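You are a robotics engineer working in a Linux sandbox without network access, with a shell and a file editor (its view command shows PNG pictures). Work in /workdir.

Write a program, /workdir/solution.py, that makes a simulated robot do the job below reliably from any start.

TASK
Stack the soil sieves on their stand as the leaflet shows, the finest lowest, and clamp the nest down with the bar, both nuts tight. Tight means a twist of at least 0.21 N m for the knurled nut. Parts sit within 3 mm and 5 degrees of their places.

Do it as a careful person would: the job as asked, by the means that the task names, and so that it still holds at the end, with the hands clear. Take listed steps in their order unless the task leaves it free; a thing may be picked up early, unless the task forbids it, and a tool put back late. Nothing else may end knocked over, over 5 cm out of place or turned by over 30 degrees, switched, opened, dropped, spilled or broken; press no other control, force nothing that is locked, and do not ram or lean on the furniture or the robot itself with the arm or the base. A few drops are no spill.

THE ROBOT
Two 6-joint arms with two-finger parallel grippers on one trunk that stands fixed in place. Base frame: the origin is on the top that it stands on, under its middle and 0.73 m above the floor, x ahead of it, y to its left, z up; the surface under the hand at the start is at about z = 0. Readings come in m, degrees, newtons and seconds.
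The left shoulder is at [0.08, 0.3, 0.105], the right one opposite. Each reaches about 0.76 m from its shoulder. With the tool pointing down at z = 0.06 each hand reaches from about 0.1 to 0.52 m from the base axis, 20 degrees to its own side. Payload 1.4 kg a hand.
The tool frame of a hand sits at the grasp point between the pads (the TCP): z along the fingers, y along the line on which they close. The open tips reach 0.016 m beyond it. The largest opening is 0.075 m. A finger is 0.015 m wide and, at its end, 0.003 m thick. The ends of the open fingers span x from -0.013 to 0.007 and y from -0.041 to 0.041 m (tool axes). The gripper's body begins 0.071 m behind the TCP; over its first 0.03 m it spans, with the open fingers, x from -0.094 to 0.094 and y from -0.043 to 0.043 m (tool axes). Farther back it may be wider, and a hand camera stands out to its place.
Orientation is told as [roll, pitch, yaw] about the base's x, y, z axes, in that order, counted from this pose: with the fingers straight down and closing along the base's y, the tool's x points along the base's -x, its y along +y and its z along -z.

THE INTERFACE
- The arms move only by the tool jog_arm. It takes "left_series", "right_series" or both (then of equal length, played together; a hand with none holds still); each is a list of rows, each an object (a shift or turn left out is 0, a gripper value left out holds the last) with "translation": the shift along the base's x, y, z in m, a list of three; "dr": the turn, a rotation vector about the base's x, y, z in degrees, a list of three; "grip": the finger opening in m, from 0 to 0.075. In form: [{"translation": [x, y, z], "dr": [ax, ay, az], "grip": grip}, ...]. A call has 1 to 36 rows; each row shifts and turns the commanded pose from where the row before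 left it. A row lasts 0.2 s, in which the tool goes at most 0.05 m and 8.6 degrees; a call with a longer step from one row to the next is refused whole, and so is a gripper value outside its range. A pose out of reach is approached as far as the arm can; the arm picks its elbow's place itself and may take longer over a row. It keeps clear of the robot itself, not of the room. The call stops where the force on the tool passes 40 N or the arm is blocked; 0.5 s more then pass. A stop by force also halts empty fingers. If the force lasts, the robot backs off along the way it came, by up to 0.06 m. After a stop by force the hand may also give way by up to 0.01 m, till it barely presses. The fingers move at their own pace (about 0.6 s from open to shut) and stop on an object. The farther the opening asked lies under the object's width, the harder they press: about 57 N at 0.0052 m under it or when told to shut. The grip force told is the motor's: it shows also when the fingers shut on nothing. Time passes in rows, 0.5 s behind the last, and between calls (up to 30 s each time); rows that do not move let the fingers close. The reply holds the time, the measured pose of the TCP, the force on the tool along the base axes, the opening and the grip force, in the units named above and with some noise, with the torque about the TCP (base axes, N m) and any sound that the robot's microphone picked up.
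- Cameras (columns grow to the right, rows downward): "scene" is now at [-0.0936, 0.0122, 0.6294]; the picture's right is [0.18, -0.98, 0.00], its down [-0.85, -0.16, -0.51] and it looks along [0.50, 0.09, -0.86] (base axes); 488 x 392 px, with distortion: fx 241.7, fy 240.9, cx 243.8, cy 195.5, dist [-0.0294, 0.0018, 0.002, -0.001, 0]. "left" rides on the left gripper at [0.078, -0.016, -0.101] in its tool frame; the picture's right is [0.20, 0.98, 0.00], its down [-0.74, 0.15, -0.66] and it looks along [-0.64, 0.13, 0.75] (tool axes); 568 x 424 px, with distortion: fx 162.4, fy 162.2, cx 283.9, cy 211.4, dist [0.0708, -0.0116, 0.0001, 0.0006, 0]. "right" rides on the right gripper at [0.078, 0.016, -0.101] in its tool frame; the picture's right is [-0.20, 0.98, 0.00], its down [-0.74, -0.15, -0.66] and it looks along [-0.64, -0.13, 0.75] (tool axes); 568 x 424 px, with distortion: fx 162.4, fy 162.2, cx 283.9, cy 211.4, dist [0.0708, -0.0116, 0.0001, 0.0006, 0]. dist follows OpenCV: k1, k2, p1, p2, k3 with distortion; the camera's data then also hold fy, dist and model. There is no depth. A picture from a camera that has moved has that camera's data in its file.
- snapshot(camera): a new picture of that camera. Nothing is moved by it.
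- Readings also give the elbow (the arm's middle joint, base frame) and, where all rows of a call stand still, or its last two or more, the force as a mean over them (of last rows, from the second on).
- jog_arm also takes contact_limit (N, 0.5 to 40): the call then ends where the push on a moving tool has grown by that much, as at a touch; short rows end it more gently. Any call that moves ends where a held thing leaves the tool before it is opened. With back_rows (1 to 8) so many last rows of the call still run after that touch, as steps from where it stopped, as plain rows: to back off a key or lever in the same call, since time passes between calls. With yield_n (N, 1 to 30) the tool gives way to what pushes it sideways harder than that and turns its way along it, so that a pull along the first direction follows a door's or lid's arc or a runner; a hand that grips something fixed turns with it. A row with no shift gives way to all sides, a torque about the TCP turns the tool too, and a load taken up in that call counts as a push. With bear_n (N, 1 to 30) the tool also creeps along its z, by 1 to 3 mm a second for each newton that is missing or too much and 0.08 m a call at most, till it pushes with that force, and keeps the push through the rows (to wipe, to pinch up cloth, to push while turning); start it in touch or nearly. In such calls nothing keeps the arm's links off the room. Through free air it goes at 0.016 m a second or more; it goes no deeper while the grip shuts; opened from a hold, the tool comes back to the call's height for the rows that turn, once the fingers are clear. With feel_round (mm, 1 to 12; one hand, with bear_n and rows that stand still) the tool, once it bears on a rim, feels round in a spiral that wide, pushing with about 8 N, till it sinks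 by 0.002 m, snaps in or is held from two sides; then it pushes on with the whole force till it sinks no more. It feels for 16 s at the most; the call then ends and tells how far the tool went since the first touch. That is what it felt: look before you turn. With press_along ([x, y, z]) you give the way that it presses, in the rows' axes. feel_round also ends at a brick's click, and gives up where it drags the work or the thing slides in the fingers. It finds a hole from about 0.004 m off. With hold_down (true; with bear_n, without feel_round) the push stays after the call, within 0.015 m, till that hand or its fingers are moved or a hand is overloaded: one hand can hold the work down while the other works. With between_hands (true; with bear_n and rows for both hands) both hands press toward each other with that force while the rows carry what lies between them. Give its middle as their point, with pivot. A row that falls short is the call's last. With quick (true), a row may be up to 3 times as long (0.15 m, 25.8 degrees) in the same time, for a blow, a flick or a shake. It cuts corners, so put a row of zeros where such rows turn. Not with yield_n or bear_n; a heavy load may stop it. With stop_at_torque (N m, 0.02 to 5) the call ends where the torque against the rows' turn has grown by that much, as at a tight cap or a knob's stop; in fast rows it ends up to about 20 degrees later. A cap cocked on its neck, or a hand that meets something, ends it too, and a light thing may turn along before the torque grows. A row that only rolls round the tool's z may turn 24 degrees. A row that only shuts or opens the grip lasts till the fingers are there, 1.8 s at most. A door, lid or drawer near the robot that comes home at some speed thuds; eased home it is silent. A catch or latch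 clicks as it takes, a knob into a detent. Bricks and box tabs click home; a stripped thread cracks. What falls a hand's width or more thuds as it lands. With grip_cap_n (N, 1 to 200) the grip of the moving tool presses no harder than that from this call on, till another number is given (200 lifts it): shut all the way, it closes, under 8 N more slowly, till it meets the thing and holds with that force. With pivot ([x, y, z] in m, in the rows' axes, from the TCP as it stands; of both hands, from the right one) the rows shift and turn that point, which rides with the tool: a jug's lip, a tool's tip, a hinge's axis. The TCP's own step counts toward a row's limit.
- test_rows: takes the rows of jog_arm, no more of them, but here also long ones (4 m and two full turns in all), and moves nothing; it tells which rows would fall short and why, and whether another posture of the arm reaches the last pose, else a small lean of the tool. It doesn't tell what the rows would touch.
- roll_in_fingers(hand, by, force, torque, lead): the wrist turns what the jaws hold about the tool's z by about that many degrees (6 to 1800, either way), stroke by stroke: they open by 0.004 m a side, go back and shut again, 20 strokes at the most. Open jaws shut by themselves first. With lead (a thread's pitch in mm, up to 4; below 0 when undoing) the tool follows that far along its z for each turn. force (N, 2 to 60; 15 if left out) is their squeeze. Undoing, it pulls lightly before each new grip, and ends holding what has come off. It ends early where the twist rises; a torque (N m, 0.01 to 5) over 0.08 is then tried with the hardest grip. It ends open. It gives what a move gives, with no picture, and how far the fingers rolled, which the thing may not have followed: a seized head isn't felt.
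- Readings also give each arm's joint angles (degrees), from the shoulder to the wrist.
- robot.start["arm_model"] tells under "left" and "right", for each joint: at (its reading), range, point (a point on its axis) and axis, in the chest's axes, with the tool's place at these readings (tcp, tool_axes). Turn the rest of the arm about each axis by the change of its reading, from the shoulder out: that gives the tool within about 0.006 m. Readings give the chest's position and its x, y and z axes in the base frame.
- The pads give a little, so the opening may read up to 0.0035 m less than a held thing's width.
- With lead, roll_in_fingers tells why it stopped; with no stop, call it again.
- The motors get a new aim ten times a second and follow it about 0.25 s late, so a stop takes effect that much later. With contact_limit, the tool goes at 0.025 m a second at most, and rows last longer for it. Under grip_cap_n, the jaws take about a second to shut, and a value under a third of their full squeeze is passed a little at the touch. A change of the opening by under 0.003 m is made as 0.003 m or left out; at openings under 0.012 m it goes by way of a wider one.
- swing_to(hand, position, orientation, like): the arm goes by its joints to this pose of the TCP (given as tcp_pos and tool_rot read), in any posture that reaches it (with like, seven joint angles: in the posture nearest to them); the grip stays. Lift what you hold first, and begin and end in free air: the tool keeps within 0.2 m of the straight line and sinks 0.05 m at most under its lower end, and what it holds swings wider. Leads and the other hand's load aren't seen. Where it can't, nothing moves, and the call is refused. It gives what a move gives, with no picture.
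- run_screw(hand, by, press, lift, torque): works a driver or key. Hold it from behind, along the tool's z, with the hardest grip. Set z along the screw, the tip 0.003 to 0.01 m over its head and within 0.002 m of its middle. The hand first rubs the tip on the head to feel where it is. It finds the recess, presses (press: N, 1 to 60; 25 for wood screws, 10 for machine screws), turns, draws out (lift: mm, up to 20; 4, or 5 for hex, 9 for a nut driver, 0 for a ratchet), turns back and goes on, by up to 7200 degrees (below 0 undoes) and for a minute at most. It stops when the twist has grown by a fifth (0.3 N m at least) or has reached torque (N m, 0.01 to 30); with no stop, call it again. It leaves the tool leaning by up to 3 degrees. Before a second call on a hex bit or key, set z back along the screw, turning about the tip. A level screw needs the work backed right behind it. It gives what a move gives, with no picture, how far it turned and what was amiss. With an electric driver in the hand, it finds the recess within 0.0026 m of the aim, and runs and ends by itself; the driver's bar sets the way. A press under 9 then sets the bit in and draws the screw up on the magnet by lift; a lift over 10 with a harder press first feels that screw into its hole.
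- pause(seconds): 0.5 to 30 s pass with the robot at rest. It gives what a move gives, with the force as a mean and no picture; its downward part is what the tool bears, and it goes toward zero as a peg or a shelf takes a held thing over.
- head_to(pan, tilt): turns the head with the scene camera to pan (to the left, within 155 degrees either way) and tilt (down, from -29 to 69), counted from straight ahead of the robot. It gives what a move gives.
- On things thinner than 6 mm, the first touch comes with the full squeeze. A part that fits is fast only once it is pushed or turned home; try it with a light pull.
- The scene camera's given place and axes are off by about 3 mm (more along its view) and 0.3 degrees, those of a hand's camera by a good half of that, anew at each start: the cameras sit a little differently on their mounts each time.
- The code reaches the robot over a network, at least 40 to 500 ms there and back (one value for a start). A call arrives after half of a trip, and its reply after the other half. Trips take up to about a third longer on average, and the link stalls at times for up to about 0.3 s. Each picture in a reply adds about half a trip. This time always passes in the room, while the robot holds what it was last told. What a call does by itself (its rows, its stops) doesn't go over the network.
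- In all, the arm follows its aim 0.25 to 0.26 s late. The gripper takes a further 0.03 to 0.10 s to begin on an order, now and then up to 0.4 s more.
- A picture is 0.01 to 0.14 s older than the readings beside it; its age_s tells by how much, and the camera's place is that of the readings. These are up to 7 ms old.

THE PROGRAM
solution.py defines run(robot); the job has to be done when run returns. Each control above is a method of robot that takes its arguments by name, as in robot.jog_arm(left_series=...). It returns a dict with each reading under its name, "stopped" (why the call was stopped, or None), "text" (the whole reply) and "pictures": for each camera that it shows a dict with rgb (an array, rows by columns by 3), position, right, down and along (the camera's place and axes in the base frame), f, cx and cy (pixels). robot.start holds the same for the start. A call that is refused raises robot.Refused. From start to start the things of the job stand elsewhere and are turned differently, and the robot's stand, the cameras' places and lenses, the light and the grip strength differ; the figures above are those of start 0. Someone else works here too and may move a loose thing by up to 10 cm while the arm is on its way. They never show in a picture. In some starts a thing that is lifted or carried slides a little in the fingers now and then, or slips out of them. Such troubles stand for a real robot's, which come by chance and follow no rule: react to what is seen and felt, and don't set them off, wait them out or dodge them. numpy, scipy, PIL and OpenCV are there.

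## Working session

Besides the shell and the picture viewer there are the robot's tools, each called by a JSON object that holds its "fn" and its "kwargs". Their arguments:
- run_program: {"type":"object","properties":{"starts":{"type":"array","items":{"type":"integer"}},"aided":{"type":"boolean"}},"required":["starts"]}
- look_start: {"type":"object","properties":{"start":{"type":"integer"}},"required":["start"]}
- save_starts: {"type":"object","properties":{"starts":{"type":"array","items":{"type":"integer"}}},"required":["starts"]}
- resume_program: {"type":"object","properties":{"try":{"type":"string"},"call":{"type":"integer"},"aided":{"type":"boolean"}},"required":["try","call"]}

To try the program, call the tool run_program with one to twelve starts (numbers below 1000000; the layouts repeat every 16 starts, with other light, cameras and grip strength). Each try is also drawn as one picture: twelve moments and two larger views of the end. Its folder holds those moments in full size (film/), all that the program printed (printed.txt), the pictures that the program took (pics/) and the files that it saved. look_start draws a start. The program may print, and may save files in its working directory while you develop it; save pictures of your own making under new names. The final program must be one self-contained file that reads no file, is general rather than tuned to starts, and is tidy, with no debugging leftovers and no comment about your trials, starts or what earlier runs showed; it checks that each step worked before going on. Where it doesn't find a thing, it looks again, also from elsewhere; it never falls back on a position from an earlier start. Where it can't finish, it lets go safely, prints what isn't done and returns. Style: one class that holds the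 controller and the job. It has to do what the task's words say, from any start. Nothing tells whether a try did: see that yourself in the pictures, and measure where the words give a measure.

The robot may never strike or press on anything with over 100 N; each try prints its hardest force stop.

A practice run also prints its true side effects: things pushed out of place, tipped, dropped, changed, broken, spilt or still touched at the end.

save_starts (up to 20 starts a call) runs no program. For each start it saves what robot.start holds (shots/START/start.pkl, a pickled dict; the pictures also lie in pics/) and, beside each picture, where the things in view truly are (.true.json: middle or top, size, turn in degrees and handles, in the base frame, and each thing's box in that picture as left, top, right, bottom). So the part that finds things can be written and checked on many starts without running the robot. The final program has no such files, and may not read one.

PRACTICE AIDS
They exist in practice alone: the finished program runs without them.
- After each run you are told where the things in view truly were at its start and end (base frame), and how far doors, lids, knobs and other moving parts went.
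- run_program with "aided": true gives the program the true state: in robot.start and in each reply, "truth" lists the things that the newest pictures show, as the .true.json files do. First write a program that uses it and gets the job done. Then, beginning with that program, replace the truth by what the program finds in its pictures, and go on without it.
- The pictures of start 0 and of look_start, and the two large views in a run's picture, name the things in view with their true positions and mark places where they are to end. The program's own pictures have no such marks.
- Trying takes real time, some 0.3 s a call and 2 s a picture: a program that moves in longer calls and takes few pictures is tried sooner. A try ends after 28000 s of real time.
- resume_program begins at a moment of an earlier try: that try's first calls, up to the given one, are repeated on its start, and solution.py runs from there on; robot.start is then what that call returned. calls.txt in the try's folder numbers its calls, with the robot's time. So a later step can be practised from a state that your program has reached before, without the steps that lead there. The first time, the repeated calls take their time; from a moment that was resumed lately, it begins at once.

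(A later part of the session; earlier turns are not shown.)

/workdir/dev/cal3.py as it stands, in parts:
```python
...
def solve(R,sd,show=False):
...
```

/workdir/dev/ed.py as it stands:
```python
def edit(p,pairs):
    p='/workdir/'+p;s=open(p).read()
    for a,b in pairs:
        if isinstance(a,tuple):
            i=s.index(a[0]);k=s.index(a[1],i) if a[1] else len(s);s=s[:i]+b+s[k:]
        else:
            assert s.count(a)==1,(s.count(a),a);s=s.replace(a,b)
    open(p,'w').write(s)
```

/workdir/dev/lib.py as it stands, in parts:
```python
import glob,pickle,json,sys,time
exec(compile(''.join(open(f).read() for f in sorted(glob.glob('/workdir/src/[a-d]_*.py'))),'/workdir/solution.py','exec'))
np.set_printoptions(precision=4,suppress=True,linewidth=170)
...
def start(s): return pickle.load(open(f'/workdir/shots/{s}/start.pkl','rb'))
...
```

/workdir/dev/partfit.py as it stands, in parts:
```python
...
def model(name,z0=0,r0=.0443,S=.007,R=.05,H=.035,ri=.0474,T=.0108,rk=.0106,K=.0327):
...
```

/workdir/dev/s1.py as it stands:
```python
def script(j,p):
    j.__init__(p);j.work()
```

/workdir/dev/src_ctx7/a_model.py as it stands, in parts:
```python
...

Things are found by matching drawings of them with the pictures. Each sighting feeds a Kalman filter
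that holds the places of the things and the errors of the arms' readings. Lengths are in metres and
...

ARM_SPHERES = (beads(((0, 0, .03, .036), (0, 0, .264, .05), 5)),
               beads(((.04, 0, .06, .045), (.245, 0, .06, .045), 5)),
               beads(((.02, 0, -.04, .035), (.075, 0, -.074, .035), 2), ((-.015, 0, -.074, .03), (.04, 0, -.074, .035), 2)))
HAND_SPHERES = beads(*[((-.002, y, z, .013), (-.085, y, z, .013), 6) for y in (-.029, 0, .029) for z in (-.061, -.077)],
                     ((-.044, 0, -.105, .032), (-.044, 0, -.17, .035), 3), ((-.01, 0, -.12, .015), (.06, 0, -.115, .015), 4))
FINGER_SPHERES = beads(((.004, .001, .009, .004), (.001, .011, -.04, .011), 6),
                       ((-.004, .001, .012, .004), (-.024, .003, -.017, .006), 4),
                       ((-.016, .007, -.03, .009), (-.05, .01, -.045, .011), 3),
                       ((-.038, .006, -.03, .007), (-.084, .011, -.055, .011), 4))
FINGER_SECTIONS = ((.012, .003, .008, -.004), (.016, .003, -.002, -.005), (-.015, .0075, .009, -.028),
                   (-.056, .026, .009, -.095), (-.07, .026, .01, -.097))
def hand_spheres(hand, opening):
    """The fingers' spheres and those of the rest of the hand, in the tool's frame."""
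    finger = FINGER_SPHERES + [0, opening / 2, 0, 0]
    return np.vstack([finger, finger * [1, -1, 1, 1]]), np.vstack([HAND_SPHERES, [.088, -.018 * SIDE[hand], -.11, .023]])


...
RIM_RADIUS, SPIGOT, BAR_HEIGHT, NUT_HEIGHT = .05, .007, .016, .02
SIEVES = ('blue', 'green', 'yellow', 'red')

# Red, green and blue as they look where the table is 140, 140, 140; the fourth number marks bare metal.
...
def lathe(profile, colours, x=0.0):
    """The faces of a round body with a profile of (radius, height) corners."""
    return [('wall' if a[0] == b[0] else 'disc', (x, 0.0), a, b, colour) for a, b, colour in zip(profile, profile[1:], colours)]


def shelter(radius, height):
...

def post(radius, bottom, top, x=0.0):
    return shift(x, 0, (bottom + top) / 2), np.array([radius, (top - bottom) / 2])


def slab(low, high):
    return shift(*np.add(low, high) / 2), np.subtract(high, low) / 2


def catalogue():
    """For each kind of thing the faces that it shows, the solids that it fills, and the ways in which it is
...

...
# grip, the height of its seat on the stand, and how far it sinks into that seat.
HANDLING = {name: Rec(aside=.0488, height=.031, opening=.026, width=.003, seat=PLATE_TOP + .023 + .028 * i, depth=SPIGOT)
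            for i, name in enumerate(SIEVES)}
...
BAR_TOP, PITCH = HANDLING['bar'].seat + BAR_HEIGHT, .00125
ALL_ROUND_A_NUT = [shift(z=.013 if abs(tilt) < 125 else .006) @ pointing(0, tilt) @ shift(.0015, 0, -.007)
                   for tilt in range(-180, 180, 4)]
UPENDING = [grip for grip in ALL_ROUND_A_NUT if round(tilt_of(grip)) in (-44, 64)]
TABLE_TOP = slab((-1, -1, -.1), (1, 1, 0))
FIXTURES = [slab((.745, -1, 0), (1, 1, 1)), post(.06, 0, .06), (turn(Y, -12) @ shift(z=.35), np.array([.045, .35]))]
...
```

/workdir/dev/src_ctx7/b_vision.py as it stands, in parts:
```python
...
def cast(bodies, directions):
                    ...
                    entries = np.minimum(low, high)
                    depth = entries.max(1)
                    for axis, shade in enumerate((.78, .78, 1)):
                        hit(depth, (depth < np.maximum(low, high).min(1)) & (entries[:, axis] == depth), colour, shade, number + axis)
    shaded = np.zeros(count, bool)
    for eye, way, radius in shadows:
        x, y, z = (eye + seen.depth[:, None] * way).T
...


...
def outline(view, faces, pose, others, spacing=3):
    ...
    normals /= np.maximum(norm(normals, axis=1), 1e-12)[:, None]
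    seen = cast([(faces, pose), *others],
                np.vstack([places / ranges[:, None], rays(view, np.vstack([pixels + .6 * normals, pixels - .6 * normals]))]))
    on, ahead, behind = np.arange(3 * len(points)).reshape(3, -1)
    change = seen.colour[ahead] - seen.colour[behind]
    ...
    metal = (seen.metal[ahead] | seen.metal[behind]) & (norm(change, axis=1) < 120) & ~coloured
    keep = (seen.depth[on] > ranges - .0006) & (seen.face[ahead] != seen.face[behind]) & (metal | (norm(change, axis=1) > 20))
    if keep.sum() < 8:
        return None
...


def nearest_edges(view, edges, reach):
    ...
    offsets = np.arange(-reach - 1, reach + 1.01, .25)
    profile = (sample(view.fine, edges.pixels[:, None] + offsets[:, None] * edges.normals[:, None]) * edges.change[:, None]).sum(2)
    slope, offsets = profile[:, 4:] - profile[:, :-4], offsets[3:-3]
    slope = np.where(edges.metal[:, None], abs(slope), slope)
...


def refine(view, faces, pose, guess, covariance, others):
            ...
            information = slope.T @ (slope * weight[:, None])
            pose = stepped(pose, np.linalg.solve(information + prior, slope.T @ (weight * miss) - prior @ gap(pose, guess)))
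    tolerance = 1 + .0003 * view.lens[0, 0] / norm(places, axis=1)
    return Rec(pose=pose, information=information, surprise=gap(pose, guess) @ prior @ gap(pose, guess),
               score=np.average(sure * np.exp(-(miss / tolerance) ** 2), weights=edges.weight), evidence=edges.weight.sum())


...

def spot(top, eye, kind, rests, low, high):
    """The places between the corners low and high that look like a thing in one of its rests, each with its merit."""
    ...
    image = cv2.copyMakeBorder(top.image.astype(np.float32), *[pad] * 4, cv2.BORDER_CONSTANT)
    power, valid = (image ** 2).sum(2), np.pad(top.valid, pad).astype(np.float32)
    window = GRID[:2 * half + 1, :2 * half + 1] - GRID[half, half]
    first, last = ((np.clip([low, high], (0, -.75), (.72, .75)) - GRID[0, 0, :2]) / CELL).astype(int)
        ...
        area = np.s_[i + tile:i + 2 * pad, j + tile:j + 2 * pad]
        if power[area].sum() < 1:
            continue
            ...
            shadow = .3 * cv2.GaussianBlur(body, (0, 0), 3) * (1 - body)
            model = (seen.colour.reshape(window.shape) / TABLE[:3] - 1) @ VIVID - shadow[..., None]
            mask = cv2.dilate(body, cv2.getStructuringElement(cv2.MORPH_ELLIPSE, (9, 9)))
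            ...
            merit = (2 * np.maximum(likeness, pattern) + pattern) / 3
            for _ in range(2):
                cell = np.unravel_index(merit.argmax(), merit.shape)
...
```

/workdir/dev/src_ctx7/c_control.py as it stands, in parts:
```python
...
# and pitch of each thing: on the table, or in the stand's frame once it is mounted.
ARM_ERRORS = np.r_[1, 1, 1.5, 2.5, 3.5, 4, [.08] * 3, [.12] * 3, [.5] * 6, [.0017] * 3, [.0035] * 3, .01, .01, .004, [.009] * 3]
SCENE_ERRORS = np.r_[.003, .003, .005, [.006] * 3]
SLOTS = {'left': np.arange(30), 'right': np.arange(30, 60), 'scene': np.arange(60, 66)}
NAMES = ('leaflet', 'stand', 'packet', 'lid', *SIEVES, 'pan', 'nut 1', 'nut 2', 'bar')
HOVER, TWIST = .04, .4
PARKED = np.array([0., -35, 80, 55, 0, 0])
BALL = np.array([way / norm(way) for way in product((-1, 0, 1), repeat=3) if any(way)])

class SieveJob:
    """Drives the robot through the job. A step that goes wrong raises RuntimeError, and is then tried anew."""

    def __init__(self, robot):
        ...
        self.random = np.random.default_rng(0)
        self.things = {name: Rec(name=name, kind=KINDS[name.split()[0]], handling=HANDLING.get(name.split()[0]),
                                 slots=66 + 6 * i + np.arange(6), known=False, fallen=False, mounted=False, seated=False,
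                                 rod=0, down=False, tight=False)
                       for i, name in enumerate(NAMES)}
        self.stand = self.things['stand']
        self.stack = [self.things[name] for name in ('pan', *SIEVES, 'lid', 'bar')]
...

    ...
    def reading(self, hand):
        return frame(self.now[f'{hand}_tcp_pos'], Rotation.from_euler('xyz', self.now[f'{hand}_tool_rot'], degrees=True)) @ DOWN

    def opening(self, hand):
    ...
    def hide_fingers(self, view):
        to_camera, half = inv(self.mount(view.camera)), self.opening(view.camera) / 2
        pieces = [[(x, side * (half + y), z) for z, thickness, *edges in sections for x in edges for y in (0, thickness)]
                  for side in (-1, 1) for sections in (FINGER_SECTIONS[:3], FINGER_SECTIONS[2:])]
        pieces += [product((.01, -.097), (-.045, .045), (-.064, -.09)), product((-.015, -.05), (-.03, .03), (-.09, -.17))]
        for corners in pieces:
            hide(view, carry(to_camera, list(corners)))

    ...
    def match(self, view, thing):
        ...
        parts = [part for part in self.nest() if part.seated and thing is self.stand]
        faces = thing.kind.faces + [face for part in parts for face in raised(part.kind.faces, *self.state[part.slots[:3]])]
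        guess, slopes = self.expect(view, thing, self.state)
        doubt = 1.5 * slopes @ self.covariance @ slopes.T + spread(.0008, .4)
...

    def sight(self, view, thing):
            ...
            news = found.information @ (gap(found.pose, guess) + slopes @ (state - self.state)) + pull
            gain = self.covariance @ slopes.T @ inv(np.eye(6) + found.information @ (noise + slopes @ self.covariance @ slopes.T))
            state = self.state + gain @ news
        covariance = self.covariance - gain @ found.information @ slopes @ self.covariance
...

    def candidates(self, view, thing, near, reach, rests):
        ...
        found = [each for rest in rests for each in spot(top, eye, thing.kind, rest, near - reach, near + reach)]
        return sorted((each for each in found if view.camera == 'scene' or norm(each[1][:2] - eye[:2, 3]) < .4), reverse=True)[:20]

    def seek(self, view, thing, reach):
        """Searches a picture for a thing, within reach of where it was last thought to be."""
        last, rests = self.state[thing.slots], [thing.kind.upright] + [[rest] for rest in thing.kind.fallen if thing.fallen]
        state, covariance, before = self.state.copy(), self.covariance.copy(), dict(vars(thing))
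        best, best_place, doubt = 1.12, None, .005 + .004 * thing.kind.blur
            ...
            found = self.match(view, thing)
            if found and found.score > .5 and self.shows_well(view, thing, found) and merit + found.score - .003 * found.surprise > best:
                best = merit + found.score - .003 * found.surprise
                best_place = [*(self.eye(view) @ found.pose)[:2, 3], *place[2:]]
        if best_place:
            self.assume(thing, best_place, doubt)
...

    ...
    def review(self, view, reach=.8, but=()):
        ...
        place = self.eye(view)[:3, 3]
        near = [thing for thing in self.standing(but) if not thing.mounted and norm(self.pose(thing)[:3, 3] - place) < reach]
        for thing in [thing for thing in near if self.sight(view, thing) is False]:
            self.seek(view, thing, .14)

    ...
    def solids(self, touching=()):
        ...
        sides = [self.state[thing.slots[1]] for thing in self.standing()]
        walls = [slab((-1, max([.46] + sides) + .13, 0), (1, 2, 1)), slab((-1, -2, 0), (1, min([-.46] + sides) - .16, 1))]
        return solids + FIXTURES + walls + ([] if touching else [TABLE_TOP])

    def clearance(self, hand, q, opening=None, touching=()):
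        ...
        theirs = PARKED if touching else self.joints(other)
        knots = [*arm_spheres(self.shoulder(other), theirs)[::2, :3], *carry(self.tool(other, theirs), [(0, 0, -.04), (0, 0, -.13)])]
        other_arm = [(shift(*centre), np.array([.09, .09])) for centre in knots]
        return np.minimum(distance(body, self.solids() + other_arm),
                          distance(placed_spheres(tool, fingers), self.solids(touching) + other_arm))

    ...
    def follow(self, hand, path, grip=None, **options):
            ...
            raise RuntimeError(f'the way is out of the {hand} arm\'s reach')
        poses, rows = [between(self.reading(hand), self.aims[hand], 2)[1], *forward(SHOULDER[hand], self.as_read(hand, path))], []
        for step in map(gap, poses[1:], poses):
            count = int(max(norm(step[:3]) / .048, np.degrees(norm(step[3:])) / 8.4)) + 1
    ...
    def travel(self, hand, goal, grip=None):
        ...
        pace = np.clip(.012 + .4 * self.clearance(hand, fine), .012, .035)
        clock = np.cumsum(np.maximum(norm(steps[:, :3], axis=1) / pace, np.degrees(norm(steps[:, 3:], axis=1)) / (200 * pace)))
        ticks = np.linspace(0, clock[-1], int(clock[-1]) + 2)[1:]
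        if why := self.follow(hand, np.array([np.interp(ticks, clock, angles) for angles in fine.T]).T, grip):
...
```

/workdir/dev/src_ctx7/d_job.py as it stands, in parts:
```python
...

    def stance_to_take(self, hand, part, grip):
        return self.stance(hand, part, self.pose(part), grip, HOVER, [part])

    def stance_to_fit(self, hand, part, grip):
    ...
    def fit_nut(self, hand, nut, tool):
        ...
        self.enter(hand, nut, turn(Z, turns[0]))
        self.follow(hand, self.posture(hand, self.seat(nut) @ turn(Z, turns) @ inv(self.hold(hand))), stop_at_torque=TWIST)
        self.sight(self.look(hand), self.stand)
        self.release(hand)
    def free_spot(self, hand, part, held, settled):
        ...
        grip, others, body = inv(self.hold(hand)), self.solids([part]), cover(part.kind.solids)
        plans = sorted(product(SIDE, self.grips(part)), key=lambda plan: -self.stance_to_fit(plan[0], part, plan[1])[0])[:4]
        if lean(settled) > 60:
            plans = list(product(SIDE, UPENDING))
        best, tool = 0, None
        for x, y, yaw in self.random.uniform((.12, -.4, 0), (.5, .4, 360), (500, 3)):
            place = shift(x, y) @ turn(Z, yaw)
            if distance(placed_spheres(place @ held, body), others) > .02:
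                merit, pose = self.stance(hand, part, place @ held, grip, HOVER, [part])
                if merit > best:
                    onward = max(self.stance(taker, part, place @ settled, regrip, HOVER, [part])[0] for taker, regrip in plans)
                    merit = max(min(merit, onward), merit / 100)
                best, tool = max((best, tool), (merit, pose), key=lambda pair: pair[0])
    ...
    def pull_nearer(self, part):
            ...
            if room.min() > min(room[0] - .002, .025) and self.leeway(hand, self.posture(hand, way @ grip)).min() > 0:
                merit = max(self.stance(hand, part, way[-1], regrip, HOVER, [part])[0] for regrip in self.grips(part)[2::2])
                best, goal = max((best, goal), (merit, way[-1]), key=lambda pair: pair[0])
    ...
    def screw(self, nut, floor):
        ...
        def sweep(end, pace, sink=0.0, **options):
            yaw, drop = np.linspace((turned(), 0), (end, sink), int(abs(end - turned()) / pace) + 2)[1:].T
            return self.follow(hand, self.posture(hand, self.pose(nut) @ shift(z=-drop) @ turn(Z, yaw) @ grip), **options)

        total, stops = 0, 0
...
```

```bash
cd /workdir && cat > /tmp/e1.py <<'E'
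exec(open('/workdir/dev/ed.py').read())
edit('src/a_model.py',[
(("ARM_SPHERES = (","FINGER_SPHERES ="),'''ARM_SPHERES = (beads(((0, 0, .03, .036), (0, 0, .264, .05), 5)),
               beads(((.04, 0, .06, .045), (.245, 0, .06, .045), 5)),
               beads(((.02, 0, -.04, .035), (.075, 0, -.074, .035), 2),
                     ((-.015, 0, -.074, .03), (.04, 0, -.074, .035), 2)))
HAND_SPHERES = beads(*[((-.002, y, z, .013), (-.085, y, z, .013), 6) for y in (-.029, 0, .029) for z in (-.061, -.077)],
                     ((-.044, 0, -.105, .032), (-.044, 0, -.17, .035), 3),
                     ((-.01, 0, -.12, .015), (.06, 0, -.115, .015), 4))
'''),
("FINGER_SECTIONS = (","# Cuts across a finger: the z of each, the finger's thickness there, and the x of its two edges.\nFINGER_SECTIONS = ("),
("""    finger = FINGER_SPHERES + [0, opening / 2, 0, 0]
    return np.vstack([finger, finger * [1, -1, 1, 1]]), np.vstack([HAND_SPHERES, [.088, -.018 * SIDE[hand], -.11, .023]])
""","""    finger, camera = FINGER_SPHERES + [0, opening / 2, 0, 0], [.088, -.018 * SIDE[hand], -.11, .023]
    return np.vstack([finger, finger * [1, -1, 1, 1]]), np.vstack([HAND_SPHERES, camera])
"""),
("""    return [('wall' if a[0] == b[0] else 'disc', (x, 0.0), a, b, colour) for a, b, colour in zip(profile, profile[1:], colours)]
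""","""    return [('wall' if a[0] == b[0] else 'disc', (x, 0.0), a, b, colour)
            for a, b, colour in zip(profile, profile[1:], colours)]
"""),
("def post(radius, bottom, top, x=0.0):\n",'def post(radius, bottom, top, x=0.0):\n    """A solid cylinder, as its pose and its half sizes."""\n'),
("def slab(low, high):\n",'def slab(low, high):\n    """A solid box, as its pose and its half sizes."""\n'),
(("def catalogue():","ALL_ROUND_A_NUT ="),'''def model(faces, solids, yaws=(0,), pitch=0, fallen=(), blur=.25):
    """A kind of thing: the faces that it shows, the solids that it fills, the ways in which it rests on the table as
    (z, yaw, roll, pitch), as it belongs and after a fall, and by how many pixels its drawing may be off."""
    return Rec(faces=faces, solids=solids, size=solids[0][1].max(),
               upright=[(0, yaw, 0, pitch) for yaw in yaws], fallen=list(fallen), blur=blur)


def stand_model():
    faces = block((-.1, -.0678, .0013), (.1, .0678, .017), PLATE)
    faces += lathe([(.0527, PLATE_TOP), (.0527, .025), (.0575, .025), (.0575, PLATE_TOP)], [BLACK * 1.2] * 3)
    solids = [slab((-.1, -.068, 0), (.1, .068, PLATE_TOP)), post(.057, 0, .025)]
    for x in (-ROD_OFFSET, ROD_OFFSET):
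        faces += lathe([(.004, .022), (.004, ROD_TOP), (0, ROD_TOP)], [STEEL] * 2, x)
        solids.append(post(.004, 0, ROD_TOP, x))
    return model(faces, solids, range(0, 180, 12))


def pan_model():
    profile = [(RIM_RADIUS, .0012), (RIM_RADIUS, .03), (.0475, .03), (.0475, .0045), (0, .0045)]
    faces = lathe(profile, [.92 * WHITE, WHITE, 1.05 * WHITE, .84 * WHITE])
    return model(faces, [post(RIM_RADIUS, 0, .03)], fallen=[(.03, 0, 0, 180)])


def sieve_model(paint):
    profile = SPIGOT_PROFILE + [(RIM_RADIUS, .035), (.0474, .035), (.0474, .0102), (.0432, .0102), (0, .0102)]
    faces = lathe(profile, [paint, paint, paint, 1.15 * paint, paint, .62 * paint, MESH]) + shelter(.0499, SPIGOT)
    return model(faces, [post(RIM_RADIUS, 0, .035)], fallen=[(.035, 0, 0, 180)])


def lid_model():
    profile = SPIGOT_PROFILE + [(RIM_RADIUS, .0108), (.0106, .0108), (.0106, .0327), (0, .0327)]
    faces = lathe(profile, [WHITE, WHITE, .9 * WHITE, WHITE, BLACK, BLACK]) + shelter(.0499, SPIGOT)
    return model(faces, [post(RIM_RADIUS, 0, .011), post(.0105, .011, .033)])


def bar_model():
    faces = block((-.096, -.019, .0004), (.096, .019, .0156), STEEL)
    for x, radius, colour in ((0, .0125, STEEL * .5), (-ROD_OFFSET, .0049, BLACK), (ROD_OFFSET, .0049, BLACK)):
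        faces += lathe([(radius, BAR_HEIGHT + 1e-5), (0, BAR_HEIGHT + 1e-5)], [colour], x)
    return model(faces, [slab((-.096, -.019, 0), (.096, .019, BAR_HEIGHT))], range(0, 180, 6))


def nut_model():
    profile = [(.0087, 0), (.0087, .0065), (.0162, .0065), (.0162, NUT_HEIGHT), (.0042, NUT_HEIGHT), (0, NUT_HEIGHT)]
    faces = lathe(profile, [.9 * BLACK] * 4 + [.2 * BLACK])
    faces += lathe([(.0087, 0), (.0044, 0), (0, 0)], [.9 * BLACK, .2 * BLACK])
    fallen = [(NUT_HEIGHT, 0, 0, 180)] + [(.0162, yaw, 0, 90) for yaw in range(0, 360, 24)]
    return model(faces, [post(.016, .0065, NUT_HEIGHT), post(.0087, 0, .0065)], fallen=fallen)


def leaflet_model():
    prop = turn(Y, -30) @ shift(.16, 0, .12), np.array([.03, .21, .12])
    solids = [slab((-.003, -.21, 0), (.003, .21, .306)), prop]
    return model(block((0, -.21, 0), (.002, .21, .305), PAPER), solids, (-6, 0, 6), 30, blur=3)


def packet_model():
    faces = block((-.055, -.08, 0), (.055, .06, .05), WHITE) + block((-.055, .06, 0), (.055, .08, .05), CARD)
    return model(faces, [slab((-.055, -.08, 0), (.055, .08, .05))], range(0, 360, 20), blur=3)


KINDS = dict({name: sieve_model(paint) for name, paint in PAINT.items()}, stand=stand_model(), pan=pan_model(),
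             lid=lid_model(), bar=bar_model(), nut=nut_model(), leaflet=leaflet_model(), packet=packet_model())

# For each part: where the TCP grips it (off its middle, above its foot), the fingers' opening before and in the
# grip, the height of its seat on the stand, and how far it sinks into that seat.
HANDLING = {name: Rec(aside=.0488, height=.031, opening=.026, width=.003, seat=PLATE_TOP + level, depth=SPIGOT)
            for name, level in zip(SIEVES, (.023, .051, .079, .107))}
HANDLING.update(pan=Rec(aside=.0488, height=.027, opening=.026, width=.003, seat=PLATE_TOP, depth=.0085),
                lid=Rec(aside=0, height=.0295, opening=.044, width=.0208, seat=PLATE_TOP + .135, depth=SPIGOT),
                bar=Rec(aside=0, height=.0185, opening=.064, width=.0377, seat=PLATE_TOP + .146, depth=.027),
                nut=Rec(aside=0, height=.0195, opening=.05, width=.0304, seat=ROD_TOP - .004, depth=.004))
BAR_TOP, PITCH = HANDLING['bar'].seat + BAR_HEIGHT, .00125

# Grips for a nut that has fallen over, and those of them that can set it from its side onto its foot.
'''),
("SIEVES = ('blue', 'green', 'yellow', 'red')\n","SPIGOT_PROFILE = [(.0443, 0), (.0443, SPIGOT), (RIM_RADIUS, SPIGOT)]\nSIEVES = ('blue', 'green', 'yellow', 'red')  # from the finest up, as on the leaflet\n"),
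("TABLE_TOP = slab(","\n# The table, the wall behind it, the camera's mast and the bases of the arms.\nTABLE_TOP = slab("),
])
edit('src/b_vision.py',[
("""                    depth = entries.max(1)
                    for axis, shade in enumerate((.78, .78, 1)):
                        hit(depth, (depth < np.maximum(low, high).min(1)) & (entries[:, axis] == depth), colour, shade, number + axis)
""","""                    depth = entries.max(1)
                    inside = depth < np.maximum(low, high).min(1)
                    for axis, shade in enumerate((.78, .78, 1)):
                        hit(depth, inside & (entries[:, axis] == depth), colour, shade, number + axis)
"""),
("""    seen = cast([(faces, pose), *others],
                np.vstack([places / ranges[:, None], rays(view, np.vstack([pixels + .6 * normals, pixels - .6 * normals]))]))
""","""    beside = rays(view, np.vstack([pixels + .6 * normals, pixels - .6 * normals]))
    seen = cast([(faces, pose), *others], np.vstack([places / ranges[:, None], beside]))
"""),
("""    keep = (seen.depth[on] > ranges - .0006) & (seen.face[ahead] != seen.face[behind]) & (metal | (norm(change, axis=1) > 20))
""","""    uncovered = seen.depth[on] > ranges - .0006
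    keep = uncovered & (seen.face[ahead] != seen.face[behind]) & (metal | (norm(change, axis=1) > 20))
"""),
("""    profile = (sample(view.fine, edges.pixels[:, None] + offsets[:, None] * edges.normals[:, None]) * edges.change[:, None]).sum(2)
""","""    colours = sample(view.fine, edges.pixels[:, None] + offsets[:, None] * edges.normals[:, None])
    profile = (colours * edges.change[:, None]).sum(2)
"""),
("""            pose = stepped(pose, np.linalg.solve(information + prior, slope.T @ (weight * miss) - prior @ gap(pose, guess)))
""","""            pull = slope.T @ (weight * miss) - prior @ gap(pose, guess)
            pose = stepped(pose, np.linalg.solve(information + prior, pull))
"""),
("""    return Rec(pose=pose, information=information, surprise=gap(pose, guess) @ prior @ gap(pose, guess),
               score=np.average(sure * np.exp(-(miss / tolerance) ** 2), weights=edges.weight), evidence=edges.weight.sum())
""","""    return Rec(pose=pose, information=information, evidence=edges.weight.sum(),
               surprise=gap(pose, guess) @ prior @ gap(pose, guess),
               score=np.average(sure * np.exp(-(miss / tolerance) ** 2), weights=edges.weight))
"""),
(("            model = (seen.colour.reshape","            for _ in range(2):"),"""            drawing = (seen.colour.reshape(window.shape) / TABLE[:3] - 1) @ VIVID - shadow[..., None]
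            merit = likeness(image[area], valid[area], drawing, body)
"""),
("def spot(top,",'''def likeness(image, valid, drawing, body):
    """How well a drawing of a body agrees with each place of an image, in colour and in pattern."""
    def correlate(a, b):
        return cv2.matchTemplate(a, b, cv2.TM_CCORR)

    mask = cv2.dilate(body, cv2.getStructuringElement(cv2.MORPH_ELLIPSE, (9, 9)))
    drawing = cv2.GaussianBlur(drawing.astype(np.float32), (0, 0), .8) * mask[..., None]
    energy, relief = (drawing ** 2).sum(2), drawing - mask[..., None] * drawing.sum((0, 1)) / (mask.sum() + 1)
    there = correlate((image ** 2).sum(2), mask)
    level = sum(correlate(image[..., channel], mask) ** 2 for channel in range(3)) / (mask.sum() + 1)
    variance = np.maximum(there - level, 0) + .02 * energy.sum() + 1e-6
    colour = 2 * correlate(image, drawing) / (there + .7 * correlate(valid, energy) + .3 * energy.sum() + 1e-6)
    pattern = correlate(image, relief) / np.sqrt(variance * ((relief ** 2).sum() + 1e-6))
    return (2 * np.maximum(colour, pattern) + pattern) / 3


def spot(top,'''),
("    power, valid = (image ** 2).sum(2), np.pad(top.valid, pad).astype(np.float32)\n","    valid = np.pad(top.valid, pad).astype(np.float32)\n"),
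("        if power[area].sum() < 1:","        if (image[area] ** 2).sum() < 1:"),
])
edit('src/c_control.py',[
(("ARM_ERRORS = np.r_","SCENE_ERRORS"),"""ARM_ERRORS = np.r_[1, 1, 1.5, 2.5, 3.5, 4, [.08] * 3, [.12] * 3, [.5] * 6,
                   [.0017] * 3, [.0035] * 3, .01, .01, .004, [.009] * 3]
"""),
("HOVER, TWIST = .04, .4\n","HOVER = .04\nTWIST = .4  # N m; well over the 0.21 that make a nut tight, since the reading holds the joints' friction too\n"),
(("        self.things = {name","        self.stand = "),"""        self.things = {name: Rec(name=name, kind=KINDS[name.split()[0]], handling=HANDLING.get(name.split()[0]),
                                 slots=66 + 6 * i + np.arange(6), known=False, fallen=False, mounted=False,
                                 seated=False, rod=0, down=False, tight=False)
                       for i, name in enumerate(NAMES)}
"""),
("""        return frame(self.now[f'{hand}_tcp_pos'], Rotation.from_euler('xyz', self.now[f'{hand}_tool_rot'], degrees=True)) @ DOWN
""","""        rotation = Rotation.from_euler('xyz', self.now[f'{hand}_tool_rot'], degrees=True)
        return frame(self.now[f'{hand}_tcp_pos'], rotation) @ DOWN
"""),
(("        pieces = [[(x, side","        for corners in pieces"),"""        pieces = [[(x, side * (half + y), z) for z, thickness, *edges in cuts for x in edges for y in (0, thickness)]
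                  for side in (-1, 1) for cuts in (FINGER_SECTIONS[:3], FINGER_SECTIONS[2:])]
        pieces += [product((.01, -.097), (-.045, .045), (-.064, -.09)),
                   product((-.015, -.05), (-.03, .03), (-.09, -.17))]
"""),
("""        faces = thing.kind.faces + [face for part in parts for face in raised(part.kind.faces, *self.state[part.slots[:3]])]
""","""        faces = sum((raised(part.kind.faces, *self.state[part.slots[:3]]) for part in parts), thing.kind.faces)
"""),
("""            gain = self.covariance @ slopes.T @ inv(np.eye(6) + found.information @ (noise + slopes @ self.covariance @ slopes.T))
""","""            doubt = noise + slopes @ self.covariance @ slopes.T
            gain = self.covariance @ slopes.T @ inv(np.eye(6) + found.information @ doubt)
"""),
("""        return sorted((each for each in found if view.camera == 'scene' or norm(each[1][:2] - eye[:2, 3]) < .4), reverse=True)[:20]
""","""        if view.camera in SIDE:
            found = [(merit, place) for merit, place in found if norm(place[:2] - eye[:2, 3]) < .4]
        return sorted(found, reverse=True)[:20]
"""),
("""        last, rests = self.state[thing.slots], [thing.kind.upright] + [[rest] for rest in thing.kind.fallen if thing.fallen]
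""","""        last = self.state[thing.slots]
        rests = [thing.kind.upright] + [[rest] for rest in thing.kind.fallen if thing.fallen]
"""),
("""            if found and found.score > .5 and self.shows_well(view, thing, found) and merit + found.score - .003 * found.surprise > best:
                best = merit + found.score - .003 * found.surprise
                best_place = [*(self.eye(view) @ found.pose)[:2, 3], *place[2:]]
""","""            if found and found.score > .5 and self.shows_well(view, thing, found):
                merit += found.score - .003 * found.surprise
                if merit > best:
                    best, best_place = merit, [*(self.eye(view) @ found.pose)[:2, 3], *place[2:]]
"""),
("""        near = [thing for thing in self.standing(but) if not thing.mounted and norm(self.pose(thing)[:3, 3] - place) < reach]
""","""        loose = [thing for thing in self.standing(but) if not thing.mounted]
        near = [thing for thing in loose if norm(self.pose(thing)[:3, 3] - place) < reach]
"""),
("""        walls = [slab((-1, max([.46] + sides) + .13, 0), (1, 2, 1)), slab((-1, -2, 0), (1, min([-.46] + sides) - .16, 1))]
""","""        left, right = max([.46] + sides) + .13, min([-.46] + sides) - .16
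        walls = [slab((-1, left, 0), (1, 2, 1)), slab((-1, -2, 0), (1, right, 1))]
"""),
("""        knots = [*arm_spheres(self.shoulder(other), theirs)[::2, :3], *carry(self.tool(other, theirs), [(0, 0, -.04), (0, 0, -.13)])]
""","""        knots = [*arm_spheres(self.shoulder(other), theirs)[::2, :3],
                 *carry(self.tool(other, theirs), [(0, 0, -.04), (0, 0, -.13)])]
"""),
("""        poses, rows = [between(self.reading(hand), self.aims[hand], 2)[1], *forward(SHOULDER[hand], self.as_read(hand, path))], []
""","""        start = between(self.reading(hand), self.aims[hand], 2)[1]
        poses, rows = [start, *forward(SHOULDER[hand], self.as_read(hand, path))], []
"""),
("""        clock = np.cumsum(np.maximum(norm(steps[:, :3], axis=1) / pace, np.degrees(norm(steps[:, 3:], axis=1)) / (200 * pace)))
""","""        clock = np.cumsum(np.maximum(norm(steps[:, :3], axis=1), np.degrees(norm(steps[:, 3:], axis=1)) / 200) / pace)
"""),
])
edit('src/d_job.py',[
("""        self.follow(hand, self.posture(hand, self.seat(nut) @ turn(Z, turns) @ inv(self.hold(hand))), stop_at_torque=TWIST)
""","""        stroke = self.seat(nut) @ turn(Z, turns) @ inv(self.hold(hand))
        self.follow(hand, self.posture(hand, stroke), stop_at_torque=TWIST)
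"""),
("""        plans = sorted(product(SIDE, self.grips(part)), key=lambda plan: -self.stance_to_fit(plan[0], part, plan[1])[0])[:4]
        if lean(settled) > 60:
            plans = list(product(SIDE, UPENDING))
""","""        if lean(settled) > 60:
            plans = list(product(SIDE, UPENDING))
        else:
            plans = product(SIDE, self.grips(part))
            plans = sorted(plans, key=lambda plan: -self.stance_to_fit(plan[0], part, plan[1])[0])[:4]
"""),
("""                    onward = max(self.stance(taker, part, place @ settled, regrip, HOVER, [part])[0] for taker, regrip in plans)
""","""                    onward = max(self.stance_at(taker, part, place @ settled, regrip)[0] for taker, regrip in plans)
"""),
("merit, pose = self.stance(hand, part, place @ held, grip, HOVER, [part])","merit, pose = self.stance_at(hand, part, place @ held, grip)"),
("""max(self.stance(hand, part, way[-1], regrip, HOVER, [part])[0] for regrip""","""max(self.stance_at(hand, part, way[-1], regrip)[0] for regrip"""),
("""    def stance_to_take(self, hand, part, grip):
        return self.stance(hand, part, self.pose(part), grip, HOVER, [part])
""","""    def stance_at(self, hand, part, place, grip):
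        return self.stance(hand, part, place, grip, HOVER, [part])

    def stance_to_take(self, hand, part, grip):
        return self.stance_at(hand, part, self.pose(part), grip)
"""),
("""            return self.follow(hand, self.posture(hand, self.pose(nut) @ shift(z=-drop) @ turn(Z, yaw) @ grip), **options)
""","""            tools = self.pose(nut) @ shift(z=-drop) @ turn(Z, yaw) @ grip
            return self.follow(hand, self.posture(hand, tools), **options)
"""),
])
E
python3 /tmp/e1.py && awk 'length>120{print substr(FILENAME,5,1) FNR":"$0}' src/*.py; python3 - <<'E'
import glob,numpy as np
def load(d):
    g={};exec(''.join(open(f).read() for f in sorted(glob.glob(d+'/[a-d]_*.py'))),g);return g
A,B=load('/workdir/dev/src_ctx7'),load('/workdir/src')
for k in A['KINDS']:
    a,b=vars(A['KINDS'][k]),vars(B['KINDS'][k]);print(k,[f for f in a if repr(a[f]).replace('0.0,','0,')!=repr(b[f]).replace('0.0,','0,')],end='; ')
print({k:(A['HANDLING'][k].seat-B['HANDLING'][k].seat) for k in A['HANDLING']})
import pickle
for g in (A,B):
    class R: Refused=KeyError
    r=R();r.start=pickle.load(open('/workdir/shots/3/start.pkl','rb'));j=g['SieveJob'](r);v=g['view_of'](r.start['pictures']['scene']);v.camera='scene'
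    print([(n,j.seek(v,t,2),j.state[t.slots[:2]].round(4).tolist()) for n,t in j.things.items()])
E
```

```text
blue []; green []; yellow []; red []; stand []; pan ['faces']; lid []; bar []; nut []; leaflet []; packet []; {'blue': 0.0, 'green': 0.0, 'yellow': 0.0, 'red': 0.0, 'pan': 0.0, 'lid': 0.0, 'bar': 0.0, 'nut': 0.0}
[('leaflet', True, [0.5163, -0.0258]), ('stand', True, [0.2463, -0.027]), ('packet', False, [0.0, 0.0]), ('lid', True, [0.1779, 0.1375]), ('blue', True, [0.2502, 0.3005]), ('green', False, [0.0, 0.0]), ('yellow', True, [0.4183, 0.1509]), ('red', True, [0.1545, -0.1985]), ('pan', True, [0.4058, -0.2009]), ('nut 1', True, [0.39, -0.2982]), ('nut 2', False, [0.0, 0.0]), ('bar', False, [0.0, 0.0])]
[('leaflet', True, [0.5163, -0.0258]), ('stand', True, [0.2463, -0.027]), ('packet', False, [0.0, 0.0]), ('lid', True, [0.1779, 0.1375]), ('blue', True, [0.2502, 0.3005]), ('green', False, [0.0, 0.0]), ('yellow', True, [0.4183, 0.1509]), ('red', True, [0.1545, -0.1985]), ('pan', True, [0.4055, -0.2008]), ('nut 1', True, [0.39, -0.2982]), ('nut 2', False, [0.0, 0.0]), ('bar', False, [0.0, 0.0])]
```

```bash
cd /workdir && python3 - <<'E'
exec(open('/workdir/dev/ed.py').read())
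edit('src/c_control.py',[("well over the 0.21 that make a nut tight, since the reading holds the joints' friction too","well over the 0.21 that make a nut tight, as the torque is only reckoned from the motors")])
E
dev/mk.sh dev/s1.py; df -h /workdir | tail -1; du -sh runs
```

```text
1671 solution.py
/dev/vda        252G  8.8G   73G  11% /
6.7G	runs
```

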